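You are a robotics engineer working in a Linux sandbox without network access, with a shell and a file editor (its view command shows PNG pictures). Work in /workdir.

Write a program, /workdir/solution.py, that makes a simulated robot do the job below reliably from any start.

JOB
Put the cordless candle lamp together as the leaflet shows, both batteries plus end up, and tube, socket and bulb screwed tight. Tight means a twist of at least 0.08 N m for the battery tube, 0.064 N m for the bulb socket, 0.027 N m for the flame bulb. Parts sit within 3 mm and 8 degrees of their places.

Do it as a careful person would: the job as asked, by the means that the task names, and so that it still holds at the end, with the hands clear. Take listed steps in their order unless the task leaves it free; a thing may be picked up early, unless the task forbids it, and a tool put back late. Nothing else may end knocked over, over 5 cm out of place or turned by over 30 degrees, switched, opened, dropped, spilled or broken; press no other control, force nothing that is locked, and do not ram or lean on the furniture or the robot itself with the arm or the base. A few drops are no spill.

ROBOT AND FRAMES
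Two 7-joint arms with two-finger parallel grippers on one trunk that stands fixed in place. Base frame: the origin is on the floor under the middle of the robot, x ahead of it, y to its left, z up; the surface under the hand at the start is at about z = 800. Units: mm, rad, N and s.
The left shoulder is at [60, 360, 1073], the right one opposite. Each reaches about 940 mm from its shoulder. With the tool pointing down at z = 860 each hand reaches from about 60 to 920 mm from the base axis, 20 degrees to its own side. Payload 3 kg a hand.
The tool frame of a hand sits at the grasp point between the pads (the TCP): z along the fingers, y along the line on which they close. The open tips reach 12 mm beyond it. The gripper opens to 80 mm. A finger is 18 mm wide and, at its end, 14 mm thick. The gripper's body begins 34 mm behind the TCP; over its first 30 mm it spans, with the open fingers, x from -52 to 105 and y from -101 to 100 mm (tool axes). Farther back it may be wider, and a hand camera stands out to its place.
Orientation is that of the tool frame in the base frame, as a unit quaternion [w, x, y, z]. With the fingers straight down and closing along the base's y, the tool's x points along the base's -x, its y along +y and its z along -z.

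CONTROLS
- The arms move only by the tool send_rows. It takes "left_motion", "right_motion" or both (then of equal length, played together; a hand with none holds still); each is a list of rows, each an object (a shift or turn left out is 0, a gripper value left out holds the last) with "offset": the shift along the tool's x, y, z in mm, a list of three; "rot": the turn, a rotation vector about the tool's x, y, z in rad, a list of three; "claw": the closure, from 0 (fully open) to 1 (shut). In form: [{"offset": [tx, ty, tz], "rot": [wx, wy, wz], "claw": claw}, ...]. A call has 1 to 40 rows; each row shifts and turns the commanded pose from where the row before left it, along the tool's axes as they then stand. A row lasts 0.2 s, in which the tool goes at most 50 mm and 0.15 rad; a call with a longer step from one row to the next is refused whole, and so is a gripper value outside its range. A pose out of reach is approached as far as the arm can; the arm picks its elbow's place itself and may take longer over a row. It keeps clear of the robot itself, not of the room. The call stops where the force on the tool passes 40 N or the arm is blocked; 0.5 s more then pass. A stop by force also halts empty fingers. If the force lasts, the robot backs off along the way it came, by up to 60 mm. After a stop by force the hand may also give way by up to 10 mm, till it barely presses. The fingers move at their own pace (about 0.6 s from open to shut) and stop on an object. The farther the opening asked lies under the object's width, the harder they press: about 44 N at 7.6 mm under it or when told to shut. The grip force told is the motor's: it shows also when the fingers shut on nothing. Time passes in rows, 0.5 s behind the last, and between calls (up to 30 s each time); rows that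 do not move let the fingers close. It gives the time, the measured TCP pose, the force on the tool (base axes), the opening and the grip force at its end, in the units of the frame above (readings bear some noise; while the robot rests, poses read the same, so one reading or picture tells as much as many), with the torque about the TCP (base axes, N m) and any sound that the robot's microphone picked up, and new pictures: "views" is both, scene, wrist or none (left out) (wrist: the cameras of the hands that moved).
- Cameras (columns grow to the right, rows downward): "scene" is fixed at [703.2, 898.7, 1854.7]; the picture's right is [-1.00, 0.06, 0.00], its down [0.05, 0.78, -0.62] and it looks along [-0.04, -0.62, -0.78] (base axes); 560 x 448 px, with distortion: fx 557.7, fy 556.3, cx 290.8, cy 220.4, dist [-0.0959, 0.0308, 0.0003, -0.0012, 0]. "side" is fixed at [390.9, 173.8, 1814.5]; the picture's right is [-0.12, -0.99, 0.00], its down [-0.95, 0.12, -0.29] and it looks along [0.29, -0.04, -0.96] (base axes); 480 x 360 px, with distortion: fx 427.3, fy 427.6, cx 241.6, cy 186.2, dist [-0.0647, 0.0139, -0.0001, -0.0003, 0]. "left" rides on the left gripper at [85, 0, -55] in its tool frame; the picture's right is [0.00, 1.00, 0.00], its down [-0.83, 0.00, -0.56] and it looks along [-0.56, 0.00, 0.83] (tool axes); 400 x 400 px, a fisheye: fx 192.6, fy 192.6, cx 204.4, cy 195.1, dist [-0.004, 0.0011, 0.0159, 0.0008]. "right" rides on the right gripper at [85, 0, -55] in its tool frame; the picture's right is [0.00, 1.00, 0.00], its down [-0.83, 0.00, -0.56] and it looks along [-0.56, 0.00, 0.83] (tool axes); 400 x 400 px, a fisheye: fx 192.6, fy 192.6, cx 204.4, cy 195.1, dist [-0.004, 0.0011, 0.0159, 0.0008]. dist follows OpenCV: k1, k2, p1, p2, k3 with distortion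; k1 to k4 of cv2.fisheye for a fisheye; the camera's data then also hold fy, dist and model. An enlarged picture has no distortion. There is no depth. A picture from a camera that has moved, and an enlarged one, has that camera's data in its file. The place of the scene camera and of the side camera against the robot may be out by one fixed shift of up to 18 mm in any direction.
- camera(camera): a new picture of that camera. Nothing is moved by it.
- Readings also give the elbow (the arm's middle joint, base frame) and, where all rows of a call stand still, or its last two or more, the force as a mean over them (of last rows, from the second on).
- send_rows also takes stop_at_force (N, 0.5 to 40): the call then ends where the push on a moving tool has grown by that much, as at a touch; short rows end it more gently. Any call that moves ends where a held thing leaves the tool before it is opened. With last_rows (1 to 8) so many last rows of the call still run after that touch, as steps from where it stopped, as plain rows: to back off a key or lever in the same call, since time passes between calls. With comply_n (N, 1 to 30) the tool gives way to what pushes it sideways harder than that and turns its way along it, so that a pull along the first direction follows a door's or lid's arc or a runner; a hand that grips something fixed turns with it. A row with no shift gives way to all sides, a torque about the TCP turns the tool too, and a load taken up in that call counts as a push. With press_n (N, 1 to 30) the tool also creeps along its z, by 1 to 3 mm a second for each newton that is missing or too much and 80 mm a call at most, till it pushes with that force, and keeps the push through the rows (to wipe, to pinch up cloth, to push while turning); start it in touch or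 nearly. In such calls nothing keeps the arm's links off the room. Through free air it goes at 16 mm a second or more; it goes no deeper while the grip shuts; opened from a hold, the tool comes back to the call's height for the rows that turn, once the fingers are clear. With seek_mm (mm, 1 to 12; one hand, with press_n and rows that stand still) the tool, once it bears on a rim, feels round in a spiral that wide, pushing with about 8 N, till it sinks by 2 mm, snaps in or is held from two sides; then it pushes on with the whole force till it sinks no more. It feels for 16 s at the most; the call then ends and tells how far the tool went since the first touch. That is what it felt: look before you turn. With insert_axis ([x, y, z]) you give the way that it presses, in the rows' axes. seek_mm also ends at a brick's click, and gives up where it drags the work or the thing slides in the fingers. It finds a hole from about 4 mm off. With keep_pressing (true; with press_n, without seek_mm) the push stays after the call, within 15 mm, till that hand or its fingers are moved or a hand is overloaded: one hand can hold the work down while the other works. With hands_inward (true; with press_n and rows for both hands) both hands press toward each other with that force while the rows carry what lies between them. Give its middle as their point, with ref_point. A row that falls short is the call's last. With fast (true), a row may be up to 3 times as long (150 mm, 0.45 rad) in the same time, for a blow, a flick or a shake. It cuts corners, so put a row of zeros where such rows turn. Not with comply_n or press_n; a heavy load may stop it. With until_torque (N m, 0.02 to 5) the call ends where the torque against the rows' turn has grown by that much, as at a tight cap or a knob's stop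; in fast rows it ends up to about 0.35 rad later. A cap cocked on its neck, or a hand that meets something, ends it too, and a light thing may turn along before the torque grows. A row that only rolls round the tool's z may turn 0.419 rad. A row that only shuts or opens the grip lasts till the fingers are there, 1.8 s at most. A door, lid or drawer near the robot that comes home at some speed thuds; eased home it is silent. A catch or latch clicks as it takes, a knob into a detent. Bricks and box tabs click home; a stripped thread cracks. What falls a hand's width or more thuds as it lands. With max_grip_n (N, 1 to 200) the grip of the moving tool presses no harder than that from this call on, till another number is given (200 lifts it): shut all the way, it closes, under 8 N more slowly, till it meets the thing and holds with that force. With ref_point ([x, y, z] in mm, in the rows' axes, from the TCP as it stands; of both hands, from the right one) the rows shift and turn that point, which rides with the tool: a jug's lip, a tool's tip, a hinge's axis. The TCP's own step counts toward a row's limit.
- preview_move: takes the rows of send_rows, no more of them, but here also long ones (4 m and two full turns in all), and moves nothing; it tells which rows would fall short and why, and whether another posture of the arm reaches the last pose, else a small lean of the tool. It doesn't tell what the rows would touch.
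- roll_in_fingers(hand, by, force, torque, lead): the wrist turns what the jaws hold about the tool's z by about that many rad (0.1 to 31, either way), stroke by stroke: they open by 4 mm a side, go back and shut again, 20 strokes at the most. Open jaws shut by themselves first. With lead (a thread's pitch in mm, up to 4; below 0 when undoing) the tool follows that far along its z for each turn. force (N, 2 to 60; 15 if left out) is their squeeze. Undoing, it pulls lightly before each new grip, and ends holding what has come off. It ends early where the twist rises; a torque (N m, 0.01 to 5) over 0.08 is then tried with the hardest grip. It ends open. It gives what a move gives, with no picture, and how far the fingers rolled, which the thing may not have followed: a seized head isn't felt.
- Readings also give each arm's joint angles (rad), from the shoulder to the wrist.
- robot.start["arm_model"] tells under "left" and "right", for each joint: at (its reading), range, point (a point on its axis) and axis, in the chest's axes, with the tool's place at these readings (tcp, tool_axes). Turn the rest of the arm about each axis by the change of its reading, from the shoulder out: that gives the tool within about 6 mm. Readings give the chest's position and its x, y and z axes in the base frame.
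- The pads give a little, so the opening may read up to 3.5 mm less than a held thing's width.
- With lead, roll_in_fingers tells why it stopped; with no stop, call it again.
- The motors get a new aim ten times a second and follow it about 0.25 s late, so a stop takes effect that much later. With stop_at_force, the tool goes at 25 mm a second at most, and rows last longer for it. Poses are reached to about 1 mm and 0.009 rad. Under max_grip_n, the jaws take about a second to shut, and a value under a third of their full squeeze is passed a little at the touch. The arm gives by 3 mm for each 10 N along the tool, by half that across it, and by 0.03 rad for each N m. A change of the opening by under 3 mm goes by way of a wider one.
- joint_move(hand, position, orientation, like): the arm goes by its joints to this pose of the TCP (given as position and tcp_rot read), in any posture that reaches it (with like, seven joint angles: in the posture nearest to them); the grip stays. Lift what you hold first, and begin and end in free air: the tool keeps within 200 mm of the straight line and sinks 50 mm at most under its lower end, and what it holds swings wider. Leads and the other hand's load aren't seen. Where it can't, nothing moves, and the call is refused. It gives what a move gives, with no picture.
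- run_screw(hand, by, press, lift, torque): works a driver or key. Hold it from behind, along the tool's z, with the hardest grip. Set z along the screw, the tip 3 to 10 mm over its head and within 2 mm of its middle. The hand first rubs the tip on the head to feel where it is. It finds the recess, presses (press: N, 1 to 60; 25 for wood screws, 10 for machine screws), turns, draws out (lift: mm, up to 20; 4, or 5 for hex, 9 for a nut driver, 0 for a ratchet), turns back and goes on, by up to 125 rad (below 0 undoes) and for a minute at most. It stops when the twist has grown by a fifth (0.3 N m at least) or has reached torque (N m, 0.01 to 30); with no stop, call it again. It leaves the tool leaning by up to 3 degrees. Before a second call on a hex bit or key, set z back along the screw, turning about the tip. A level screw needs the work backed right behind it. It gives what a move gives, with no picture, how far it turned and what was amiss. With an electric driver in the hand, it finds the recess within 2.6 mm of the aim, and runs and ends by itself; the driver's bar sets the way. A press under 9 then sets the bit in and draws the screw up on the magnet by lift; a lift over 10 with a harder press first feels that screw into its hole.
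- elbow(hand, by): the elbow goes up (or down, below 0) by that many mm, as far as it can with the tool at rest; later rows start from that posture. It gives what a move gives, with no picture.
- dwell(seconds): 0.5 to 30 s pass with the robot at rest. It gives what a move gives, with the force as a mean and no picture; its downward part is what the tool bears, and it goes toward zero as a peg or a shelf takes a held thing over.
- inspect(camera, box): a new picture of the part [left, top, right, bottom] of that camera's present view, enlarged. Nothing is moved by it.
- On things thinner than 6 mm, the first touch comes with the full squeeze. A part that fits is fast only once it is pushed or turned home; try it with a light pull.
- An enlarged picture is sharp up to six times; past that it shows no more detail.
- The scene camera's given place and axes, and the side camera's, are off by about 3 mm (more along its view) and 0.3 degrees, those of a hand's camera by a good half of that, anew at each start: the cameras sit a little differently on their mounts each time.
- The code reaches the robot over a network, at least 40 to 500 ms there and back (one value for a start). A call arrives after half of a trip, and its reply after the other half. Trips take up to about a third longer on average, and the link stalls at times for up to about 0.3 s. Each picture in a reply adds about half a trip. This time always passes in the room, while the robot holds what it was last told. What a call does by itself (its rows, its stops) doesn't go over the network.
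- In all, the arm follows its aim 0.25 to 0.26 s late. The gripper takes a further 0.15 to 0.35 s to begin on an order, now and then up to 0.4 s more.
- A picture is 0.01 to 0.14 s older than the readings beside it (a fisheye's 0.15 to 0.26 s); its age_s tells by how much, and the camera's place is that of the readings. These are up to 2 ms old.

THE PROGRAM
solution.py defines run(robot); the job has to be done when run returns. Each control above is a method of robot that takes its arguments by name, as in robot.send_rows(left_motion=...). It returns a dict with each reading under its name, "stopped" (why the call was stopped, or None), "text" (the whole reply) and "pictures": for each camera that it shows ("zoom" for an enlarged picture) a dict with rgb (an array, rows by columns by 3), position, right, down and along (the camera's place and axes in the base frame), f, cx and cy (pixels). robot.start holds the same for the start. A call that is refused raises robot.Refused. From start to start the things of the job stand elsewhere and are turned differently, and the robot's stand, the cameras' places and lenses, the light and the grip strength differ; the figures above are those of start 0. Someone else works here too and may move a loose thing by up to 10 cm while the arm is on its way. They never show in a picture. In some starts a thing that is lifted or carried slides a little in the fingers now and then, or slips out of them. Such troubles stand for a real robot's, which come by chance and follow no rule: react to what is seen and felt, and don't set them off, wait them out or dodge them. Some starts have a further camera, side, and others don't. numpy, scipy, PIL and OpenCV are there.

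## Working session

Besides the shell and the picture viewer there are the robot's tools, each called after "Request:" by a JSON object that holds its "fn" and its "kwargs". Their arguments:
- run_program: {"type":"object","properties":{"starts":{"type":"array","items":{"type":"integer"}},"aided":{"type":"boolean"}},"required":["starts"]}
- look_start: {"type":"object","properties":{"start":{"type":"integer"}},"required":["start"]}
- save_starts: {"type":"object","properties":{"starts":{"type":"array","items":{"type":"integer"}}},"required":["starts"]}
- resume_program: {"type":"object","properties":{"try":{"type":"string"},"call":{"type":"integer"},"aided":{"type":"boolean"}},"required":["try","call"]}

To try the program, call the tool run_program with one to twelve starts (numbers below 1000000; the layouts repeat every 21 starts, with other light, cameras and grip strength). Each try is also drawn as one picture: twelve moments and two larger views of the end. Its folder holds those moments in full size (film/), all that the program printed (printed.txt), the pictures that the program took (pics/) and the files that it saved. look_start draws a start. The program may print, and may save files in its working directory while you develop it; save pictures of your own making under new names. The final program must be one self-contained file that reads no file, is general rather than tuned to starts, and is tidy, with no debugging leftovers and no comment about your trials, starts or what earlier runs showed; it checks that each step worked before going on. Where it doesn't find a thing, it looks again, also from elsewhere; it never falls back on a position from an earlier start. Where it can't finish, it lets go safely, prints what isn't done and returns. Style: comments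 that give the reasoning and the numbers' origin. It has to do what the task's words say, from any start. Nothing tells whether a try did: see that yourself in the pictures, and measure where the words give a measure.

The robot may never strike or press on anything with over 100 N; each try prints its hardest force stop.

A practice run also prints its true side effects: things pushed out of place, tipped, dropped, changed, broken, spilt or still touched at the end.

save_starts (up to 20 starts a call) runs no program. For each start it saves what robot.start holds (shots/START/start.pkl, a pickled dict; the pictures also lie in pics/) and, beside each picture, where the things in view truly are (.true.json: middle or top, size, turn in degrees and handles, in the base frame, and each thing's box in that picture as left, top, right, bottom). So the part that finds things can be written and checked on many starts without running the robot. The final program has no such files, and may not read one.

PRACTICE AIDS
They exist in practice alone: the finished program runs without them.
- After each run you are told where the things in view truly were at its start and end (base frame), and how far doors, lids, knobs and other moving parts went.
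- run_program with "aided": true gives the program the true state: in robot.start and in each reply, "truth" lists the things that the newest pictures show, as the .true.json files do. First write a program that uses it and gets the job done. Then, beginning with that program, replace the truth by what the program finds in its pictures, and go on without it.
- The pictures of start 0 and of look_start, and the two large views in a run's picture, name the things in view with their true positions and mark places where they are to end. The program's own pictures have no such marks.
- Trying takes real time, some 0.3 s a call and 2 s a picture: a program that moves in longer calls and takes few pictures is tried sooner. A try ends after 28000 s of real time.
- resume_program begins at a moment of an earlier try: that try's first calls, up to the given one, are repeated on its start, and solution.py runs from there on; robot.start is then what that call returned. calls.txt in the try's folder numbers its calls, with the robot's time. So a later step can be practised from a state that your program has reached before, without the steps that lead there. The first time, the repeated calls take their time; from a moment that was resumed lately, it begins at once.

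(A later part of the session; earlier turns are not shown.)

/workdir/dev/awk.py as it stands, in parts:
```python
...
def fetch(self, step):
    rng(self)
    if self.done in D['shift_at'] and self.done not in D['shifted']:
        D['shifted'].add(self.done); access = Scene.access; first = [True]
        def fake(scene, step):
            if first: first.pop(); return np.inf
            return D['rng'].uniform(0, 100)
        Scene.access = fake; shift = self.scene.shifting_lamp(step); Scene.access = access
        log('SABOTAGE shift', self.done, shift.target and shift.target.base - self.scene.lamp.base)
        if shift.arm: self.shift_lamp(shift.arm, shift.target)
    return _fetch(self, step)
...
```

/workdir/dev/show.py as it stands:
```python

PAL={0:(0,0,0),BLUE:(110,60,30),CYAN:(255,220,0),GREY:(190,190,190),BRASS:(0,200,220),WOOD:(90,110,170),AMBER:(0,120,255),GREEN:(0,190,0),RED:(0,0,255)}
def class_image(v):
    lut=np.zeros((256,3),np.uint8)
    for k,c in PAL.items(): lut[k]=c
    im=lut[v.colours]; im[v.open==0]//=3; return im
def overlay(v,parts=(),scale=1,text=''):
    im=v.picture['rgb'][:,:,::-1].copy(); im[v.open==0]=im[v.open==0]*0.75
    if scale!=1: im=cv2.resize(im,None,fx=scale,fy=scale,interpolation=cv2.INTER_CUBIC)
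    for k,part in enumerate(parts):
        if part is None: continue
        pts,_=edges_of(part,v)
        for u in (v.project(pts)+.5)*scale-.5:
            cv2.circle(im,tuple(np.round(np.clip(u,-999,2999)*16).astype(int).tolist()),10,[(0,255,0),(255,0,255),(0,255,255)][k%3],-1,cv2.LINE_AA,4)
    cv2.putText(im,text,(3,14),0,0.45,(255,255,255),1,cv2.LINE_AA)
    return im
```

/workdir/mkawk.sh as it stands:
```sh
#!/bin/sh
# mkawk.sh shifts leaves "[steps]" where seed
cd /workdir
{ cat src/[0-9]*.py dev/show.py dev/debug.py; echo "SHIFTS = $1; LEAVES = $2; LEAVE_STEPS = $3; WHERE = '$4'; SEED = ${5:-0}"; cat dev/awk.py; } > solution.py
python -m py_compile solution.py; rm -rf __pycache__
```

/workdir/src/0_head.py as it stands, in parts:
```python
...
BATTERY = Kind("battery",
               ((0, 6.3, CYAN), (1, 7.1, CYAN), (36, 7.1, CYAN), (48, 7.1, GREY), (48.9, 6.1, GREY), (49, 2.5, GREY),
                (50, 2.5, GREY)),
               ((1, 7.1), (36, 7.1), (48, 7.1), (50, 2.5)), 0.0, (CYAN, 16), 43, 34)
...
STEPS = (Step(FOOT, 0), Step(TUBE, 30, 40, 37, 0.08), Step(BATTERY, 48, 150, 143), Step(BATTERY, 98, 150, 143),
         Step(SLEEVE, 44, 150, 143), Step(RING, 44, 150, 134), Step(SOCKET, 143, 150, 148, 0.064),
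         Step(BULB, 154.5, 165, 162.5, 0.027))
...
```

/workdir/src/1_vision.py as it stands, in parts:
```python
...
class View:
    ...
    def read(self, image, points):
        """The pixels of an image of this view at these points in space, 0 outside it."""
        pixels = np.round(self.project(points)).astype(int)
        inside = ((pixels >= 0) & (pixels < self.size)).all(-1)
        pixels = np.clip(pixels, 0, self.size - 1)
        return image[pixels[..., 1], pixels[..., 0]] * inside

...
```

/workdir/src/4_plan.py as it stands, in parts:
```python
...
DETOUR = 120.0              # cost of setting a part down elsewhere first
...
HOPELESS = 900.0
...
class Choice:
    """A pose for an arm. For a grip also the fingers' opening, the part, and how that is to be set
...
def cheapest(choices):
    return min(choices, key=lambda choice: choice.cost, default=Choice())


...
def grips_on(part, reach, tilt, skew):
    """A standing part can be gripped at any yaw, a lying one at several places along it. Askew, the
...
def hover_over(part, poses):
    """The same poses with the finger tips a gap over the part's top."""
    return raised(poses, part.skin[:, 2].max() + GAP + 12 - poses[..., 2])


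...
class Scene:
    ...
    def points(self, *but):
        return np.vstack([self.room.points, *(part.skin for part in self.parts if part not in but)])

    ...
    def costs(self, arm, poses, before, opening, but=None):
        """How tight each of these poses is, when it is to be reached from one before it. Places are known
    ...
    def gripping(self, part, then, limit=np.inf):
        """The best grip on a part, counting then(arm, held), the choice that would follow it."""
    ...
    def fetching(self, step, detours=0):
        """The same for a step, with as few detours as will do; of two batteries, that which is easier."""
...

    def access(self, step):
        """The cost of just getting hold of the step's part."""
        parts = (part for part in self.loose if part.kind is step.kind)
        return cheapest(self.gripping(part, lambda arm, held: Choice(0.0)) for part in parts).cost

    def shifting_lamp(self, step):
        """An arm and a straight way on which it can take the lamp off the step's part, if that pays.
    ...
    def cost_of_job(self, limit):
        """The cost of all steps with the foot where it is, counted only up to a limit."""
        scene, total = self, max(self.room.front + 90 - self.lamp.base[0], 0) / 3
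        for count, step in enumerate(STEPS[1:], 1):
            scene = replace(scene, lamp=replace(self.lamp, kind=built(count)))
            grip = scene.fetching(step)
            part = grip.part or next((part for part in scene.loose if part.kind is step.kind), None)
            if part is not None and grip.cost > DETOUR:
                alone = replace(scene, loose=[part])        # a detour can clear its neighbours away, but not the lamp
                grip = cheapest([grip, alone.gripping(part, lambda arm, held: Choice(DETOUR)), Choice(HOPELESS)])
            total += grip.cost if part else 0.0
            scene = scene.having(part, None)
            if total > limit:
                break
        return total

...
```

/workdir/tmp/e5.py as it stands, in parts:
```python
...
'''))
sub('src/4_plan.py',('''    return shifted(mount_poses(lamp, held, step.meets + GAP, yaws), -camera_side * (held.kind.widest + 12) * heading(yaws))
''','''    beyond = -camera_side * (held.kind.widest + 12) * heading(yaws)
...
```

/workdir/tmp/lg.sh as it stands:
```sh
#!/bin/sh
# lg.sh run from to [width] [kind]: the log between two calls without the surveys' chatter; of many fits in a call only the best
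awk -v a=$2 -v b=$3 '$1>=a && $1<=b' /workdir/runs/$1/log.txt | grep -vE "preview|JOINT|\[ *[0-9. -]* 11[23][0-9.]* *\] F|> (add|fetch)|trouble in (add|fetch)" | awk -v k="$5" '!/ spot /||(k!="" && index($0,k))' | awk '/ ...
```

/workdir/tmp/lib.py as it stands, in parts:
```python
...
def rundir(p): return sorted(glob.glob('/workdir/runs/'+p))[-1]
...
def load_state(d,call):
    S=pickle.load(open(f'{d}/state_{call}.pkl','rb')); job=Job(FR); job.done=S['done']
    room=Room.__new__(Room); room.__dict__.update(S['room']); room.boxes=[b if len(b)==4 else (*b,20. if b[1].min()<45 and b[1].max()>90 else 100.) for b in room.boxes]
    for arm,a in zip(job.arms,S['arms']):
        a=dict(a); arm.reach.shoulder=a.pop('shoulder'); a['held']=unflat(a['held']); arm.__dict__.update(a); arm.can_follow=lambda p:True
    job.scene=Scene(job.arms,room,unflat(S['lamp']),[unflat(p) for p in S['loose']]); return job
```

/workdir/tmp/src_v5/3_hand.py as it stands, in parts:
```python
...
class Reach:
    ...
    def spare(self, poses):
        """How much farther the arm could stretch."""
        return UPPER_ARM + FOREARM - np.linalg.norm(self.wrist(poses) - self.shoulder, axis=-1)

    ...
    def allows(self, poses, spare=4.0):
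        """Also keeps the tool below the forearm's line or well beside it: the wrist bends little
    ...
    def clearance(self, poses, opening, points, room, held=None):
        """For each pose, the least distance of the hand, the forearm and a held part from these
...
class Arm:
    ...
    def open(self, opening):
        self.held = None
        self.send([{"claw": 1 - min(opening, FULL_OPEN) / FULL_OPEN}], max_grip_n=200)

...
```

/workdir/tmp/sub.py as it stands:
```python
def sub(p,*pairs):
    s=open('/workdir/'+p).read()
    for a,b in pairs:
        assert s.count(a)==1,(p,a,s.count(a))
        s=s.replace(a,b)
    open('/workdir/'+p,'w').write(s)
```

Request:
{"fn": "run_program", "kwargs": {"starts": [212,213,214,215,216,217], "aided": true}}

```text
start 212: the program ran to its end; ended at 624 s after 299 calls; force stops 0; side effects: none; picture: runs/046_start212/film.png
truly, at the start (base frame, mm): weighted lamp foot middle [726.0, 51.0, 820.0], turned -175.0 degrees; battery middle [662.0, -234.0, 825.0], turned -30.0 degrees; battery middle [820.0, -227.0, 825.0], turned -5.0 degrees; candle sleeve middle [767.0, -52.0, 848.0], turned -21.0 degrees; holly ring middle [723.0, 359.0, 808.0], turned 109.0 degrees; battery tube middle [636.0, 73.0, 860.0], turned -145.0 degrees; bulb socket middle [647.0, 175.0, 811.0], turned 56.0 degrees; flame bulb middle [684.0, -64.0, 829.0], turned 52.0 degrees; drilled parts block middle [730.0, -200.0, 810.0], turned -90.0 degrees; leaflet middle [889.0, 320.0, 933.0], turned -90.0 degrees
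truly, at the end (base frame, mm): weighted lamp foot middle [708.0, 73.0, 820.0], turned 162.0 degrees; battery middle [707.0, 73.0, 923.0], turned 74.0 degrees; battery middle [707.0, 73.0, 873.0], turned 48.0 degrees; candle sleeve middle [707.0, 73.0, 892.0], turned -21.0 degrees; holly ring middle [708.0, 73.0, 852.0], turned 34.0 degrees; battery tube middle [708.0, 73.0, 890.0], turned -162.0 degrees; bulb socket middle [708.0, 73.0, 954.0], turned 22.0 degrees; flame bulb middle [708.0, 73.0, 984.0], turned 35.0 degrees
truly, parts that move: top wrapping sideboard drawer slides from 0 (shut) to 308 (open) mm: 0 at the start, 0 to 0 on the way, 0 at the end; right wrapping sideboard door turns from 0 (shut) to 108 (open) degrees: 0 at the start, 0 to 0 on the way, 0 at the end; middle wrapping sideboard drawer slides from 0 (shut) to 308 (open) mm: 0 at the start, 0 to 0 on the way, 0 at the end
Step 2, attempt 1: the foot is not where it was.
The lamp is together.
robot time 624 s, calls 299, real 606 s

start 213: the program ran to its end; ended at 694 s after 340 calls; force stops 0; side effects: none; picture: runs/046_start213/film.png
truly, at the start (base frame, mm): weighted lamp foot middle [861.0, -317.0, 820.0], turned 85.0 degrees; battery middle [956.0, -198.0, 825.0], turned 152.0 degrees; battery middle [655.0, 26.0, 825.0], turned 101.0 degrees; candle sleeve middle [766.0, -112.0, 848.0], turned -88.0 degrees; holly ring middle [668.0, -128.0, 808.0], turned 73.0 degrees; battery tube middle [804.0, -187.0, 860.0], turned 105.0 degrees; bulb socket middle [657.0, 171.0, 811.0], turned -147.0 degrees; flame bulb middle [680.0, -34.0, 829.0], turned -93.0 degrees; drilled parts block middle [730.0, -300.0, 810.0], turned -90.0 degrees; leaflet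 middle [837.0, 186.0, 933.0], turned -83.0 degrees
truly, at the end (base frame, mm): weighted lamp foot middle [682.0, 87.0, 820.0], turned 73.0 degrees; battery middle [682.0, 86.0, 923.0], turned 140.0 degrees; battery middle [682.0, 86.0, 873.0], turned 100.0 degrees; candle sleeve middle [682.0, 86.0, 892.0], turned 4.0 degrees; holly ring middle [682.0, 86.0, 852.0], turned 69.0 degrees; battery tube middle [682.0, 87.0, 890.0], turned 154.0 degrees; bulb socket middle [682.0, 87.0, 954.0], turned 2.0 degrees; flame bulb middle [682.0, 87.0, 984.0], turned -49.0 degrees
truly, parts that move: top wrapping sideboard drawer slides from 0 (shut) to 308 (open) mm: 0 at the start, 0 to 0 on the way, 0 at the end; right wrapping sideboard door turns from 0 (shut) to 108 (open) degrees: 0 at the start, 0 to 0 on the way, 0 at the end; middle wrapping sideboard drawer slides from 0 (shut) to 308 (open) mm: 0 at the start, 0 to 0 on the way, 0 at the end
Step 3, attempt 1: left in an awkward place on purpose.
The lamp is together.
robot time 694 s, calls 340, real 752 s

start 214: the program ran to its end; ended at 766 s after 337 calls; force stops 0; side effects: none; picture: runs/046_start214/film.png
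truly, at the start (base frame, mm): weighted lamp foot middle [607.0, -9.0, 820.0], turned 171.0 degrees; battery middle [693.0, -164.0, 825.0], turned -8.0 degrees; battery middle [568.0, -209.0, 825.0], turned -63.0 degrees; candle sleeve middle [645.0, -126.0, 848.0], turned 120.0 degrees; holly ring middle [725.0, -42.0, 808.0], turned -116.0 degrees; battery tube middle [851.0, -250.0, 860.0], turned 152.0 degrees; bulb socket middle [644.0, 299.0, 811.0], turned -10.0 degrees; flame bulb middle [838.0, -164.0, 829.0], turned -108.0 degrees; drilled parts block middle [680.0, -300.0, 810.0], turned -90.0 degrees; leaflet middle [811.0, 247.0, 933.0], turned -90.0 degrees
truly, at the end (base frame, mm): weighted lamp foot middle [590.0, -77.0, 820.0], turned 163.0 degrees; battery middle [590.0, -77.0, 923.0], turned 69.0 degrees; battery middle [590.0, -77.0, 873.0], turned -54.0 degrees; candle sleeve middle [590.0, -77.0, 892.0], turned 118.0 degrees; holly ring middle [589.0, -77.0, 852.0], turned -41.0 degrees; battery tube middle [590.0, -77.0, 890.0], turned 54.0 degrees; bulb socket middle [590.0, -77.0, 954.0], turned -81.0 degrees; flame bulb middle [590.0, -77.0, 984.0], turned -88.0 degrees; drilled parts block middle [680.0, -300.0, 810.0], turned -90.0 degrees; tissue box middle [729.0, 602.0, 836.0], turned -72.0 degrees
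truly, parts that move: top wrapping sideboard drawer slides from 0 (shut) to 308 (open) mm: 0 at the start, 0 to 0 on the way, 0 at the end; right wrapping sideboard door turns from 0 (shut) to 108 (open) degrees: 0 at the start, 0 to 0 on the way, 0 at the end; middle wrapping sideboard drawer slides from 0 (shut) to 308 (open) mm: 0 at the start, 0 to 0 on the way, 0 at the end
Step 2, attempt 1: left in an awkward place on purpose.
The lamp is together.
robot time 765 s, calls 337, real 876 s

start 215: the program ran to its end; ended at 970 s after 382 calls; force stops 0; side effects: none; picture: runs/046_start215/film.png
truly, at the start (base frame, mm): weighted lamp foot middle [694.0, -80.0, 820.0], turned 140.0 degrees; battery middle [606.0, -380.0, 825.0], turned 35.0 degrees; battery middle [757.0, -235.0, 825.0], turned 28.0 degrees; candle sleeve middle [598.0, -8.0, 848.0], turned -86.0 degrees; holly ring middle [582.0, -133.0, 808.0], turned -93.0 degrees; battery tube middle [578.0, 98.0, 860.0], turned -167.0 degrees; bulb socket middle [641.0, 187.0, 811.0], turned 104.0 degrees; flame bulb middle [596.0, -207.0, 829.0], turned 53.0 degrees; drilled parts block middle [680.0, -300.0, 810.0], turned -90.0 degrees; leaflet middle [787.0, 229.0, 933.0], turned -88.0 degrees
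truly, at the end (base frame, mm): weighted lamp foot middle [586.0, -70.0, 820.0], turned 119.0 degrees; battery middle [586.0, -69.0, 873.0], turned 54.0 degrees; battery middle [586.0, -69.0, 923.0], turned -83.0 degrees; candle sleeve middle [586.0, -70.0, 892.0], turned -117.0 degrees; holly ring middle [587.0, -71.0, 852.0], turned -18.0 degrees; battery tube middle [586.0, -70.0, 890.0], turned 156.0 degrees; bulb socket middle [586.0, -70.0, 954.0], turned -46.0 degrees; flame bulb middle [586.0, -70.0, 984.0], turned 67.0 degrees; drilled parts block middle [680.0, -300.0, 810.0], turned -90.0 degrees; tissue box middle [729.0, 601.0, 836.0], turned -72.0 degrees
truly, parts that move: top wrapping sideboard drawer slides from 0 (shut) to 308 (open) mm: 0 at the start, 0 to 0 on the way, 0 at the end; right wrapping sideboard door turns from 0 (shut) to 108 (open) degrees: 0 at the start, 0 to 0 on the way, 0 at the end
Step 4, attempt 1: left in an awkward place on purpose.
Step 4, attempt 2: the battery cannot be set on the lamp as it is held.
Step 4, attempt 3: the battery cannot be set on the lamp as it is held.
Step 7, attempt 1: the bulb socket is not where it was.
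The lamp is together.
robot time 970 s, calls 382, real 865 s

start 216: the program ran to its end; ended at 635 s after 309 calls; force stops 0; side effects: none; picture: runs/046_start216/film.png
truly, at the start (base frame, mm): weighted lamp foot middle [735.0, -35.0, 820.0], turned -103.0 degrees; battery middle [704.0, -122.0, 825.0], turned 40.0 degrees; battery middle [589.0, -131.0, 825.0], turned 53.0 degrees; candle sleeve middle [898.0, -271.0, 848.0], turned 92.0 degrees; holly ring middle [614.0, 38.0, 808.0], turned -36.0 degrees; battery tube middle [772.0, -159.0, 860.0], turned 86.0 degrees; bulb socket middle [598.0, 272.0, 811.0], turned 169.0 degrees; flame bulb middle [619.0, -319.0, 829.0], turned 161.0 degrees; drilled parts block middle [680.0, -250.0, 810.0], turned -90.0 degrees; leaflet middle [823.0, 269.0, 933.0], turned -93.0 degrees
truly, at the end (base frame, mm): weighted lamp foot middle [669.0, -44.0, 820.0], turned -113.0 degrees; battery middle [668.0, -44.0, 873.0], turned 15.0 degrees; battery middle [668.0, -44.0, 923.0], turned 9.0 degrees; candle sleeve middle [668.0, -44.0, 892.0], turned 117.0 degrees; holly ring middle [669.0, -44.0, 852.0], turned -7.0 degrees; battery tube middle [669.0, -44.0, 890.0], turned 88.0 degrees; bulb socket middle [669.0, -44.0, 954.0], turned 127.0 degrees; flame bulb middle [669.0, -44.0, 984.0], turned -150.0 degrees
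truly, parts that move: top wrapping sideboard drawer slides from 0 (shut) to 308 (open) mm: 0 at the start, 0 to 0 on the way, 0 at the end; right wrapping sideboard door turns from 0 (shut) to 108 (open) degrees: 0 at the start, 0 to 0 on the way, 0 at the end; middle wrapping sideboard drawer slides from 0 (shut) to 308 (open) mm: 0 at the start, 0 to 0 on the way, 0 at the end
Step 2, attempt 1: the foot is not where it was.
The lamp is together.
robot time 635 s, calls 309, real 676 s

start 217: the program ran to its end; ended at 666 s after 326 calls; force stops 0; side effects: none; picture: runs/046_start217/film.png
truly, at the start (base frame, mm): weighted lamp foot middle [810.0, -84.0, 820.0], turned 115.0 degrees; battery middle [709.0, -246.0, 825.0], turned -114.0 degrees; battery middle [667.0, -31.0, 825.0], turned -77.0 degrees; candle sleeve middle [907.0, -116.0, 848.0], turned 17.0 degrees; holly ring middle [707.0, 43.0, 808.0], turned 12.0 degrees; battery tube middle [869.0, -213.0, 860.0], turned -43.0 degrees; bulb socket middle [755.0, 113.0, 811.0], turned 96.0 degrees; flame bulb middle [680.0, -285.0, 829.0], turned -154.0 degrees; leaflet middle [920.0, 234.0, 933.0], turned -90.0 degrees; drilled parts block middle [780.0, -300.0, 810.0], turned -90.0 degrees
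truly, at the end (base frame, mm): weighted lamp foot middle [688.0, 1.0, 820.0], turned -43.0 degrees; battery middle [688.0, 1.0, 873.0], turned -111.0 degrees; battery middle [688.0, 1.0, 923.0], turned 52.0 degrees; candle sleeve middle [688.0, 2.0, 892.0], turned 5.0 degrees; holly ring middle [688.0, 2.0, 852.0], turned -18.0 degrees; battery tube middle [688.0, 1.0, 890.0], turned 173.0 degrees; bulb socket middle [688.0, 1.0, 954.0], turned -63.0 degrees; flame bulb middle [688.0, 1.0, 984.0], turned -156.0 degrees
truly, parts that move: top wrapping sideboard drawer slides from 0 (shut) to 308 (open) mm: 0 at the start, 0 to 0 on the way, 0 at the end; right wrapping sideboard door turns from 0 (shut) to 108 (open) degrees: 0 at the start, 0 to 0 on the way, 0 at the end; middle wrapping sideboard drawer slides from 0 (shut) to 308 (open) mm: 0 at the start, 0 to 0 on the way, 0 at the end
Step 4, attempt 1: left in an awkward place on purpose.
The lamp is together.
robot time 666 s, calls 326, real 740 s
```

```bash
cd /workdir; export OMP_NUM_THREADS=1 OPENBLAS_NUM_THREADS=1; grep -h -E "SABOTAGE|no awkward|trouble in (shift|pick|set_down|insert)" runs/046_*/log.txt | cut -c1-110 | tr '\n' ';' | sed 's/SABOTAGE//g; s/  */ /g'; echo; cat > tmp/t_87.py <<'E'
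exec(open('/workdir/tmp/lib.py').read())
import re
for r in ('031_start87','046_start213'):
    d=rundir(r); calls=sorted(int(re.findall(r'state_(\d+)',f)[0]) for f in glob.glob(d+'/state_*.pkl'))
    for c in calls:
        job=load_state(d,c)
        if job.done==3: break
    sc=job.scene
    for a in job.arms: a.shunned=[]
    b=max((p for p in sc.loose if p.kind is BATTERY),key=lambda p:p.base[0])
    print(r,c,b.base,'back',sc.room.back,'shoulder',job.arms[0].reach.shoulder,'lamp',sc.lamp.base,[(m[:2].round().tolist(),(2*h).round().tolist(),z) for m,h,a,z in sc.room.boxes])
    arm=job.arms[0]
    for tilt in (-30,-40,-45,-50,-60):
        P=grips_on(b,arm.reach,np.radians(tilt),0); H=hover_over(b,P); ok=arm.reach.allows(P)&arm.reach.allows(H)
        cl=arm.reach.clearance(P,34,sc.points(b),sc.room); k=np.argmax(arm.reach.spare(P))
        print('  ',tilt,'spare',arm.reach.spare(P)[k].round(1),arm.reach.spare(H)[k].round(1),'allowed',ok.sum(),'clear',cl[ok].round(0), sc.costs(arm,P,H,34,b).min().round())
    print('  ',sc.fetching(STEPS[3],1).cost)
E
python tmp/t_87.py; grep -E "pick_up" runs/046_start213/log.txt | cut -c1-150
```

```text
 20 26 shift 1 [ 0. 50. 0.]; 23 60 ! trouble in shift_lamp the foot is not where it was;108 231 shift 3 [ 50. -86.6 0. ];145 305 shift 4 [-50. 0. 0.];207 428 no awkward place;240 498 shift 7 [ 0. 50. 0.]; 77 166 shift 2 [-50. 0. 0.]; 96 198 leave battery block 0.0 [ 735. -291.7 823. ];141 282 shift 3 [ 25. -43.3 0. ];192 395 shift 4 [25. 43.3 0. ];284 580 shift 7 [-50. 0. 0.]; 20 26 shift 1 [ 25. -43.3 0. ]; 41 101 leave battery tube block 0.9 [ 685. -371.2 835.5];127 318 shift 2 [-43.3 25. 0. ];203 481 shift 5 [ 43.3 -25. 0. ];276 632 shift 7 [-43.3 -25. 0. ]; 63 163 shift 2 [-43.3 25. 0. ]; 99 244 shift 3 [ 43.3 -25. 0. ];122 300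 leave battery block 0.9 [ 684. -259.7 827.9];157 402 ! trouble in insert the battery cannot be set on the lamp as it is held;157 402 ! trouble in insert the battery cannot be set on the lamp as it is held;223 576 shift 5 [-25. -43.3 0. ];266 679 ! trouble in pick_up the bulb socket is not where it was;325 826 shift 7 [-86.6 50. 0. ]; 37 87 shift 1 [-43.3 -25. 0. ]; 42 101 ! trouble in shift_lamp the foot is not where it was;146 299 shift 4 [ 43.3 -25. 0. ];179 367 shift 5 [-25. 43.3 0. ];201 409 no awkward place;253 517 shift 7 [50. 0. 0.]; 37 90 shift 1 [-43.3 25. 0. ];121 249 leave battery block 0.0 [ 786. -297.9 823. ];186 384 shift 5 [-43.3 -25. 0. ];217 437 shift 6 [50. 86.6 0. ];271 550 shift 7 [-43.3 25. 0. ];
031_start87 98 [ 955.7 -198.8  800. ] back 998.0 shoulder [  59.9 -360.  1073.1] lamp [ 641.9 -268.4  800. ] [([801.0, 643.0], [188.0, 303.0], 100.0), ([736.0, -304.0], [206.0, 74.0], 20.0)]
   -30 spare -15.5 -12.2 allowed 0 clear [] inf
   -40 spare 0.4 5.3 allowed 0 clear [] inf
   -45 spare 5.2 10.9 allowed 2 clear [-50. -57.] inf
   -50 spare 7.8 14.4 allowed 3 clear [-45. -59. -60.] inf
   -60 spare 8.0 15.1 allowed 0 clear [] inf
   inf
046_start213 141 [ 955.3 -197.8  800. ] back 998.0 shoulder [  59.9 -360.  1073. ] lamp [639.3  91.4 800. ] [([804.0, 641.0], [188.0, 309.0], 100.0), ([735.0, -304.0], [206.0, 72.0], 20.0)]
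   -30 spare -15.2 -11.9 allowed 0 clear [] inf
   -40 spare 0.7 5.6 allowed 0 clear [] inf
   -45 spare 5.5 11.2 allowed 2 clear [-5. -6.] inf
   -50 spare 8.1 14.7 allowed 3 clear [-4. -9. -8.] inf
   -60 spare 8.3 15.4 allowed 1 clear [-28.] inf
   227.3051824044455
 20    24 > pick_up right foot cost 46 [861.78, -318.15, 832.17, 0.12, -0.13, 0.74] -> ('foot', array([687.,  92., 800.]), array([0., 0., 1.]))
 37    85 > pick_up right battery tube cost 1 [804.31, -187.35, 910.0, 0.0, -0.0, 1.09] -> None
 89   186 > pick_up right battery cost 18 [654.16, 24.96, 845.95, 0.15, -0.08, 1.09] -> None
119   230 > pick_up right battery cost 0 [735.85, -293.3, 866.0, 0.0, -0.0, 0.96] -> None
155   309 > pick_up right candle sleeve cost 227 [765.04, -112.46, 887.0, 0.0, -0.0, 1.2] -> ('candle sleeve', array([ 807., -298.,  800.]), array([0.
172   358 > pick_up right battery cost 107 [953.06, -198.22, 844.93, 0.14, -0.86, 3.31] -> None
204   417 > pick_up right candle sleeve cost 2 [806.33, -298.56, 887.0, 0.0, -0.0, 0.94] -> None
223   454 > pick_up left holly ring cost 0 [668.47, -129.21, 813.5, -0.0, -0.0, -1.19] -> None
244   496 > pick_up left bulb socket cost 33 [656.86, 170.4, 814.0, 0.0, 0.0, -3.61] -> None
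298   606 > pick_up right flame bulb cost 1 [680.07, -34.03, 829.5, 0.0, -0.0, 1.17] -> None
```

```bash
cd /workdir; sh tmp/lg.sh 046_start212 20 23 190 | tail -5; echo; sh tmp/lg.sh 046_start216 37 42 190 | tail -4; echo; sh tmp/lg.sh 046_start215 146 185 190 | grep -vE " \. [lr] n=[0-9]+ (\{views: wrist\} )?\[" | cut -c1-175; sh tmp/lg.sh 046_start215 260 266 190 socket| tail -4
```

```text
 20 26 > shift_lamp left foot
 22 60 . l n=24 [724.7 49.8 867. ] F [ 0.1 -0.6 0.4] w 53.9 
 23 60 #1 v9 fit2 foot moved [-0.1 0.1 0. ] s=0.01 like=-0.01/1.00 err [ 27.3 -58.2 0. ] tilt 0/0 local [ 0.7 0.3 67. ] 0.1
 23 60 ! trouble in shift_lamp the foot is not where it was
 23 60 > survey

 41 101 . l n=28 [681.5 -39.1 866. ] F [-0.1 0.4 0.6] w 54.1 
 42 101 #6 v13 fit2 foot moved [ 0.9 -0.4 0. ] s=0.03 like=-0.06/1.00 err [89.3 23.1 0. ] tilt 0/0 local [ 0.2 2. 66.1] -0.1
 42 101 ! trouble in shift_lamp the foot is not where it was
 42 101 > survey

151 386 #20 v33 fit2s battery moved [ 0.7 -0.6 0. ] s=0.63 like=0.30/1.00 err [-0.1 0.3 0.1] tilt 90/90 local [-13.2 0.3 41.1] -69.8
153 392 . r n=9 {stop_at_force: 4.0} [ 684.3 -284.3 836.2] F [0.7 0.3 0.1] w 34.1 
154 394 . r n=1 {max_grip_n: 30.0} [ 684.3 -284.3 836.4] F [-0.1 -0.1 -0.7] w 13.1 
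154 394 > insert right battery
157 402 #21 v34 fit1 battery moved [-0. 0.1 9.1] s=0.29 like=0.25/0.75 err [-3.7 7. 8. ] tilt 0/7 local [-13.3 0. 14.7] -70.0
157 402 #22 v34 fit1s battery moved [-1.7 2.6 4.6] s=0.45 like=0.19/0.80 err [-3.8 7. 3.3] tilt 7/7 local [-18.6 0. 13.3] -77.0
157 402 #23 v34 fit2s battery moved [ 5.5 -8.4 0.5] s=0.68 like=0.44/0.89 err [ 0.4 0.7 -0.8] tilt 6/7 local [-18. 0. 27.2] -63.9
157 402 ! trouble in insert the battery cannot be set on the lamp as it is held
157 402 > insert right battery
157 402 ! trouble in insert the battery cannot be set on the lamp as it is held
157 402 > put_aside right
157 402 > set_down right battery
161 418 . r n=24 {stop_at_force: 4.0} [ 817.3 -194.2 823.6] F [0.4 0.1 0.5] w 11.7 ["touch 18; the commanded pose now lies on the rows line, as far along as the tool got"]
162 419 . r n=1 {max_grip_n: 200} [ 817.2 -194.2 823.6] F [-0.3 -0.5 0.7] w 32.0 
164 421 #24 v35 fit2s battery moved [4.2 0.4 0. ] s=0.51 like=0.17/1.00 err [0.4 0.4 0.1] tilt 90/90 local [-10. -4.1 43.6] -64.1
164 421 > survey
182 452 > pick_up right battery cost 31 [819.99, -192.0, 815.73, 0.35, 0.04, 1.67] -> None
265 679 . l n=9 [641. 187.4 848.2] F [ 0.3 -1.1 -0.1] w 45.9 
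266 679 #53 v60 fit2s bulb socket moved [11.2 5.8 0. ] s=0.05 like=0.01/1.00 err [ 4.8 -51.8 2. ] tilt 90/0 local [-3.1 0.1 35.2] 90.3
266 679 ! trouble in pick_up the bulb socket is not where it was
266 679 > survey
```

```bash
cd /workdir/tmp; python - <<'E'
from sub import sub
sub('src/4_plan.py',
('''    def access(self, step):
        """The cost of just getting hold of the step's part."""
        parts = (part for part in self.loose if part.kind is step.kind)
        return cheapest(self.gripping(part, lambda arm, held: Choice(0.0)) for part in parts).cost
''','''    def access(self, step):
        """The cost of just getting hold of the step's part. Detours can clear its neighbours away, but
        not the lamp."""
        return cheapest(replace(self, loose=[part]).gripping(part, lambda arm, held: Choice(0.0))
                        for part in self.loose if part.kind is step.kind).cost
'''),
('''            if part is not None and grip.cost > DETOUR:
                alone = replace(scene, loose=[part])        # a detour can clear its neighbours away, but not the lamp
                grip = cheapest([grip, alone.gripping(part, lambda arm, held: Choice(DETOUR)), Choice(HOPELESS)])
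            total += grip.cost if part else 0.0
''','''            if part is not None:
                total += grip.cost if grip.cost < DETOUR else min(grip.cost, DETOUR + scene.access(step), HOPELESS)
'''))
E
cd /workdir; sed -n '/def cost_of_job/,/return total/p' src/4_plan.py; ./mkawk.sh 0 1 "[1,2,3,4,6,7]" foot 0
```

```text
    def cost_of_job(self, limit):
        """The cost of all steps with the foot where it is, counted only up to a limit."""
        scene, total = self, max(self.room.front + 90 - self.lamp.base[0], 0) / 3
        for count, step in enumerate(STEPS[1:], 1):
            scene = replace(scene, lamp=replace(self.lamp, kind=built(count)))
            grip = scene.fetching(step)
            part = grip.part or next((part for part in scene.loose if part.kind is step.kind), None)
            if part is not None:
                total += grip.cost if grip.cost < DETOUR else min(grip.cost, DETOUR + scene.access(step), HOPELESS)
            scene = scene.having(part, None)
            if total > limit:
                break
        return total
```

Request:
{"fn": "run_program", "kwargs": {"starts": [218,219,220,221,222,223], "aided": true}}

```text
start 218: the program ran to its end; ended at 772 s after 322 calls; force stops 0; side effects: none; picture: runs/047_start218/film.png
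truly, at the start (base frame, mm): weighted lamp foot middle [666.0, 190.0, 820.0], turned 109.0 degrees; battery middle [640.0, -273.0, 825.0], turned 1.0 degrees; battery middle [832.0, -403.0, 825.0], turned -54.0 degrees; candle sleeve middle [735.0, -130.0, 848.0], turned -22.0 degrees; holly ring middle [633.0, 2.0, 808.0], turned 136.0 degrees; battery tube middle [801.0, -154.0, 860.0], turned 170.0 degrees; bulb socket middle [731.0, -58.0, 811.0], turned 173.0 degrees; flame bulb middle [896.0, -165.0, 829.0], turned -177.0 degrees; drilled parts block middle [730.0, -350.0, 810.0], turned -90.0 degrees
truly, at the end (base frame, mm): weighted lamp foot middle [657.0, -104.0, 820.0], turned 55.0 degrees; battery middle [657.0, -105.0, 923.0], turned -20.0 degrees; battery middle [657.0, -104.0, 873.0], turned -53.0 degrees; candle sleeve middle [657.0, -104.0, 892.0], turned -99.0 degrees; holly ring middle [657.0, -104.0, 852.0], turned 121.0 degrees; battery tube middle [657.0, -104.0, 890.0], turned -143.0 degrees; bulb socket middle [657.0, -104.0, 954.0], turned 70.0 degrees; flame bulb middle [657.0, -104.0, 984.0], turned 174.0 degrees; drilled parts block middle [730.0, -350.0, 810.0], turned -90.0 degrees
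truly, parts that move: top wrapping sideboard drawer slides from 0 (shut) to 308 (open) mm: 0 at the start, 0 to 0 on the way, 0 at the end; middle wrapping sideboard drawer slides from 0 (shut) to 308 (open) mm: 0 at the start, 0 to 0 on the way, 0 at the end; right wrapping sideboard door turns from 0 (shut) to 108 (open) degrees: 0 at the start, 0 to 0 on the way, 0 at the end
Step 2, attempt 1: the foot is not where it was.
Step 2, attempt 1: left in an awkward place on purpose.
The lamp is together.
robot time 772 s, calls 322, real 868 s

start 219: the program ran to its end; ended at 720 s after 318 calls; force stops 0; side effects: none; picture: runs/047_start219/film.png
truly, at the start (base frame, mm): weighted lamp foot middle [833.0, -352.0, 820.0], turned -174.0 degrees; battery middle [562.0, -230.0, 825.0], turned 27.0 degrees; battery middle [568.0, -157.0, 825.0], turned -176.0 degrees; candle sleeve middle [585.0, -352.0, 848.0], turned -76.0 degrees; holly ring middle [677.0, -27.0, 808.0], turned -70.0 degrees; battery tube middle [745.0, -129.0, 860.0], turned -25.0 degrees; bulb socket middle [575.0, 117.0, 811.0], turned 106.0 degrees; flame bulb middle [829.0, -233.0, 829.0], turned -112.0 degrees; leaflet middle [829.0, 170.0, 933.0], turned -91.0 degrees; drilled parts block middle [680.0, -350.0, 810.0], turned -90.0 degrees; top wrapping sideboard drawer middle [674.0, 200.0, 630.0], slid to 0.0 (shut 0.0, open 308.0); tissue box middle [729.0, 551.0, 836.0], turned -72.0 degrees
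truly, at the end (base frame, mm): weighted lamp foot middle [790.0, -363.0, 820.0], turned -148.0 degrees; battery middle [789.0, -363.0, 923.0], turned 12.0 degrees; battery middle [790.0, -363.0, 873.0], turned 165.0 degrees; candle sleeve middle [789.0, -362.0, 892.0], turned -78.0 degrees; holly ring middle [789.0, -363.0, 852.0], turned -69.0 degrees; battery tube middle [790.0, -363.0, 890.0], turned -19.0 degrees; bulb socket middle [790.0, -363.0, 954.0], turned 62.0 degrees; flame bulb middle [790.0, -363.0, 984.0], turned -82.0 degrees; drilled parts block middle [680.0, -350.0, 810.0], turned -90.0 degrees; tissue box middle [729.0, 551.0, 836.0], turned -72.0 degrees
truly, parts that move: top wrapping sideboard drawer slides from 0 (shut) to 308 (open) mm: 0 at the start, 0 to 0 on the way, 0 at the end; right wrapping sideboard door turns from 0 (shut) to 108 (open) degrees: 0 at the start, 0 to 0 on the way, 0 at the end; middle wrapping sideboard drawer slides from 0 (shut) to 308 (open) mm: 0 at the start, 0 to 0 on the way, 0 at the end
Step 2, attempt 1: left in an awkward place on purpose.
Step 2, attempt 2: the battery tube is not to be seen on the lamp.
The lamp is together.
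robot time 720 s, calls 318, real 732 s

start 220: the program ran to its end; ended at 689 s after 306 calls; force stops 0; side effects: none; picture: runs/047_start220/film.png
truly, at the start (base frame, mm): weighted lamp foot middle [713.0, 31.0, 820.0], turned -15.0 degrees; battery middle [631.0, 101.0, 825.0], turned -78.0 degrees; battery middle [857.0, -289.0, 825.0], turned 78.0 degrees; candle sleeve middle [767.0, -93.0, 848.0], turned -59.0 degrees; holly ring middle [650.0, 294.0, 808.0], turned -20.0 degrees; battery tube middle [611.0, -65.0, 860.0], turned 76.0 degrees; bulb socket middle [601.0, 211.0, 811.0], turned 114.0 degrees; flame bulb middle [758.0, -199.0, 829.0], turned -30.0 degrees; leaflet middle [830.0, 329.0, 933.0], turned -92.0 degrees; drilled parts block middle [680.0, -200.0, 810.0], turned -90.0 degrees
truly, at the end (base frame, mm): weighted lamp foot middle [690.0, 74.0, 820.0], turned -28.0 degrees; battery middle [690.0, 73.0, 873.0], turned -93.0 degrees; battery middle [690.0, 73.0, 923.0], turned 154.0 degrees; candle sleeve middle [690.0, 74.0, 892.0], turned -64.0 degrees; holly ring middle [690.0, 74.0, 852.0], turned -41.0 degrees; battery tube middle [690.0, 74.0, 890.0], turned 85.0 degrees; bulb socket middle [690.0, 74.0, 954.0], turned 92.0 degrees; flame bulb middle [690.0, 74.0, 984.0], turned 65.0 degrees
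truly, parts that move: top wrapping sideboard drawer slides from 0 (shut) to 308 (open) mm: 0 at the start, 0 to 0 on the way, 0 at the end; right wrapping sideboard door turns from 0 (shut) to 108 (open) degrees: 0 at the start, 0 to 0 on the way, 0 at the end; middle wrapping sideboard drawer slides from 0 (shut) to 308 (open) mm: 0 at the start, 0 to 0 on the way, 0 at the end
Step 5, attempt 1: left in an awkward place on purpose.
Step 5, attempt 2: the candle sleeve left the fingers.
The lamp is together.
robot time 689 s, calls 306, real 824 s

start 221: the program ran to its end; ended at 638 s after 300 calls; force stops 0; side effects: none; picture: runs/047_start221/film.png
truly, at the start (base frame, mm): weighted lamp foot middle [696.0, -88.0, 820.0], turned -36.0 degrees; battery middle [824.0, -157.0, 825.0], turned 7.0 degrees; battery middle [583.0, -304.0, 825.0], turned 156.0 degrees; candle sleeve middle [775.0, -271.0, 848.0], turned -120.0 degrees; holly ring middle [599.0, 59.0, 808.0], turned -165.0 degrees; battery tube middle [867.0, -41.0, 860.0], turned 4.0 degrees; bulb socket middle [566.0, -17.0, 811.0], turned 25.0 degrees; flame bulb middle [583.0, -384.0, 829.0], turned -10.0 degrees; leaflet middle [833.0, 229.0, 933.0], turned -91.0 degrees; drilled parts block middle [680.0, -300.0, 810.0], turned -90.0 degrees
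truly, at the end (base frame, mm): weighted lamp foot middle [741.0, -105.0, 820.0], turned -49.0 degrees; battery middle [740.0, -105.0, 873.0], turned 27.0 degrees; battery middle [740.0, -105.0, 923.0], turned 161.0 degrees; candle sleeve middle [740.0, -105.0, 892.0], turned -124.0 degrees; holly ring middle [741.0, -105.0, 852.0], turned 154.0 degrees; battery tube middle [741.0, -105.0, 890.0], turned 31.0 degrees; bulb socket middle [741.0, -105.0, 954.0], turned -13.0 degrees; flame bulb middle [741.0, -105.0, 984.0], turned -2.0 degrees; tissue box middle [729.0, 602.0, 836.0], turned -72.0 degrees; drilled parts block middle [680.0, -300.0, 810.0], turned -90.0 degrees
truly, parts that move: top wrapping sideboard drawer slides from 0 (shut) to 308 (open) mm: 0 at the start, 0 to 0 on the way, 0 at the end; right wrapping sideboard door turns from 0 (shut) to 108 (open) degrees: 0 at the start, 0 to 0 on the way, 0 at the end
Step 2, attempt 1: the battery tube left the fingers.
Step 3, attempt 1: left in an awkward place on purpose.
The lamp is together.
robot time 638 s, calls 300, real 863 s

start 222: the program ran to its end; ended at 692 s after 280 calls; force stops 0; side effects: none; picture: runs/047_start222/film.png
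truly, at the start (base frame, mm): weighted lamp foot middle [835.0, -158.0, 820.0], turned 31.0 degrees; battery middle [871.0, -306.0, 825.0], turned 73.0 degrees; battery middle [668.0, -86.0, 825.0], turned -111.0 degrees; candle sleeve middle [659.0, -172.0, 848.0], turned 111.0 degrees; holly ring middle [624.0, 236.0, 808.0], turned -113.0 degrees; battery tube middle [791.0, -318.0, 860.0], turned 143.0 degrees; bulb socket middle [625.0, -80.0, 811.0], turned -124.0 degrees; flame bulb middle [828.0, -386.0, 829.0], turned -48.0 degrees; leaflet middle [827.0, 142.0, 933.0], turned -90.0 degrees
truly, at the end (base frame, mm): weighted lamp foot middle [621.0, 77.0, 820.0], turned 28.0 degrees; battery middle [621.0, 76.0, 923.0], turned 139.0 degrees; battery middle [621.0, 77.0, 873.0], turned -66.0 degrees; candle sleeve middle [622.0, 76.0, 892.0], turned 124.0 degrees; holly ring middle [621.0, 76.0, 852.0], turned -135.0 degrees; battery tube middle [621.0, 77.0, 890.0], turned 179.0 degrees; bulb socket middle [621.0, 77.0, 954.0], turned -119.0 degrees; flame bulb middle [621.0, 77.0, 984.0], turned -14.0 degrees; drilled parts block middle [680.0, -350.0, 810.0], turned -90.0 degrees; tissue box middle [729.0, 552.0, 836.0], turned -72.0 degrees
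truly, parts that move: top wrapping sideboard drawer slides from 0 (shut) to 308 (open) mm: 0 at the start, 0 to 0 on the way, 0 at the end; middle wrapping sideboard drawer slides from 0 (shut) to 308 (open) mm: 0 at the start, 0 to 0 on the way, 0 at the end; right wrapping sideboard door turns from 0 (shut) to 108 (open) degrees: 0 at the start, 0 to 0 on the way, 0 at the end
Step 2, attempt 1: left in an awkward place on purpose.
The lamp is together.
robot time 692 s, calls 280, real 727 s

start 223: the program ran to its end; ended at 631 s after 273 calls; force stops 0; side effects: none; picture: runs/047_start223/film.png
truly, at the start (base frame, mm): weighted lamp foot middle [645.0, 251.0, 820.0], turned 180.0 degrees; battery middle [584.0, -101.0, 825.0], turned 178.0 degrees; battery middle [611.0, -183.0, 825.0], turned 96.0 degrees; candle sleeve middle [828.0, -231.0, 848.0], turned 73.0 degrees; holly ring middle [596.0, -12.0, 808.0], turned 45.0 degrees; battery tube middle [847.0, -111.0, 860.0], turned -126.0 degrees; bulb socket middle [726.0, 55.0, 811.0], turned -13.0 degrees; flame bulb middle [765.0, 2.0, 829.0], turned 157.0 degrees; drilled parts block middle [680.0, -200.0, 810.0], turned -90.0 degrees; leaflet middle [821.0, 299.0, 933.0], turned -90.0 degrees
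truly, at the end (base frame, mm): weighted lamp foot middle [651.0, 253.0, 820.0], turned 168.0 degrees; battery middle [651.0, 253.0, 873.0], turned -163.0 degrees; battery middle [651.0, 253.0, 923.0], turned 180.0 degrees; candle sleeve middle [651.0, 252.0, 892.0], turned 158.0 degrees; holly ring middle [651.0, 252.0, 852.0], turned 59.0 degrees; battery tube middle [651.0, 253.0, 890.0], turned -149.0 degrees; bulb socket middle [651.0, 253.0, 954.0], turned 9.0 degrees; flame bulb middle [651.0, 253.0, 984.0], turned 37.0 degrees
truly, parts that move: top wrapping sideboard drawer slides from 0 (shut) to 308 (open) mm: 0 at the start, 0 to 0 on the way, 0 at the end; right wrapping sideboard door turns from 0 (shut) to 108 (open) degrees: 0 at the start, 0 to 0 on the way, 0 at the end
Step 2, attempt 1: left in an awkward place on purpose.
The lamp is together.
robot time 630 s, calls 273, real 746 s
```

```bash
cd /workdir; for d in runs/047_*; do echo "== $d"; awk '/SABOTAGE/{p=1} p' $d/log.txt | grep -E "SABOTAGE|> (shift_lamp|pick_up|put_aside|take_on)|trouble in (shift|pick|set_down|insert|take_on)|left the tool" | head -6 | sed -E "s/\[-?[0-9.]+, -?[0-9.]+, ([0-9.]+), /[\1 /; s/array//g; s/  +/ /g" | cut -c1-130; done; grep -E "spot battery tube" runs/047_start219/log.txt | cut -c1-150
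```

```text
== runs/047_start218
 68 181 SABOTAGE leave battery tube foot 0.9 [724.7 -62.5 815.5]
 92 222 > pick_up right battery tube cost 203 [813.39 0.0, -0.0, 1.44] -> ('battery tube', ([717. , 158.1, 816.8]), ([-0.8, -0.6, 
108 292 > pick_up right battery tube cost 71 [817.91 0.27, -0.35, 0.66] -> None
125 334 > take_on_lamp battery tube right
153 400 > pick_up right battery cost 0 [846.0 0.0, -0.0, 0.81] -> None
173 438 > pick_up right battery cost 0 [846.0 0.0, -0.0, 1.01] -> None
== runs/047_start219
 44 104 SABOTAGE leave battery tube foot 0.9 [ 861.2 -332.3 815.5]
 67 142 > pick_up right battery tube cost 151 [816.09 0.42, -0.1, 1.33] -> None
 91 232 > take_on_lamp battery tube right
 94 238 ! trouble in take_on_lamp the battery tube is not to be seen on the lamp
112 264 > pick_up right battery tube cost 104 [816.4 -0.72, -0.31, 1.98] -> None
130 322 > take_on_lamp battery tube right
== runs/047_start220
110 226 SABOTAGE leave candle sleeve foot 0.9 [708.1 -40.9 812.8]
133 266 > pick_up right candle sleeve cost 293 [816.34 0.3, 0.43, 2.52] -> None
144 320 . r n=28 [707.6 -46.9 985.2] F [ 0.4 0. -0.1] Tz 0.05 w 0.0 j 0.21 0.89 0.22 0.95 0.26 1.60 -2.16 sw -0.19 ['stopped in ro
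144 320 ! trouble in insert the candle sleeve left the fingers
163 347 > shift_lamp right lamp
177 402 > pick_up right candle sleeve cost 43 [815.73 -0.23, -0.26, -0.72] -> None
== runs/047_start221
103 217 SABOTAGE leave battery foot 0.9 [ 677.2 -143.1 807.9]
126 255 > pick_up right battery cost 3 [846.0 0.0, -0.0, 0.6] -> None
148 313 > shift_lamp right lamp
160 362 > pick_up right battery cost 48 [816.5 -0.45, -0.53, 2.43] -> None
180 400 > pick_up right candle sleeve cost 0 [887.0 0.0, -0.0, 0.99] -> None
199 435 > pick_up right holly ring cost 0 [813.5 0.0, -0.0, 1.53] -> None
== runs/047_start222
 45 119 SABOTAGE leave battery tube foot 0.9 [701.9 87.9 815.5]
 68 164 > pick_up right battery tube cost 118 [816.4 -0.52, -0.59, 2.41] -> None
 86 226 > take_on_lamp battery tube right
117 304 > pick_up right battery cost 2 [846.0 0.0, -0.0, 0.59] -> None
137 343 > pick_up right battery cost 16 [845.95 0.01, -0.17, 0.06] -> None
158 403 > pick_up right candle sleeve cost 0 [887.0 0.0, -0.0, 1.17] -> None
== runs/047_start223
 30 78 SABOTAGE leave battery tube foot 0.9 [703.2 196.3 815.5]
 54 118 > pick_up right battery tube cost 78 [816.09 0.07, -0.43, 0.15] -> None
 72 177 > take_on_lamp battery tube right
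104 252 > pick_up left battery cost 0 [846.0 -0.0, 0.0, -1.58] -> None
124 289 > pick_up left battery cost 1 [846.0 -0.0, 0.0, -2.68] -> None
144 326 > pick_up right candle sleeve cost 23 [886.82 -0.33, -0.11, 1.9] -> None
 20    28 spot battery tube in v1+7 0.80 [ 747.7 -128.7  800. ] [0.0, 0.0, 1.0] err [2.7 0.3 0. ] tilt 0/0
 67   142 spot battery tube in v15+7 0.45 [ 873.6 -361.8  800. ] [0.0, 0.0, 1.0] err [22.6 43.2 47. ] tilt 0/94
 67   142 spot battery tube in v15+7 0.94 [ 869.2 -346.   816.8] [-0.24, -0.97, -0.06] err [3.8 0.9 0.2] tilt 93/94
 67   142 spot battery tube in v15+7 0.00
 67   142 spot battery tube in v15+7 0.00
112   264 spot battery tube in v28+7 0.14 [574.4 113.7 800. ] [0.0, 0.0, 1.0] err [-164.6  366.7   47. ] tilt 0/94
112   264 spot battery tube in v28+7 0.84 [ 766.  -308.8  816.8] [-0.4, 0.91, -0.06] err [ 3.  -0.9  0.2] tilt 93/94
112   264 spot battery tube in v28+7 0.00
112   264 spot battery tube in v28+7 0.00
```

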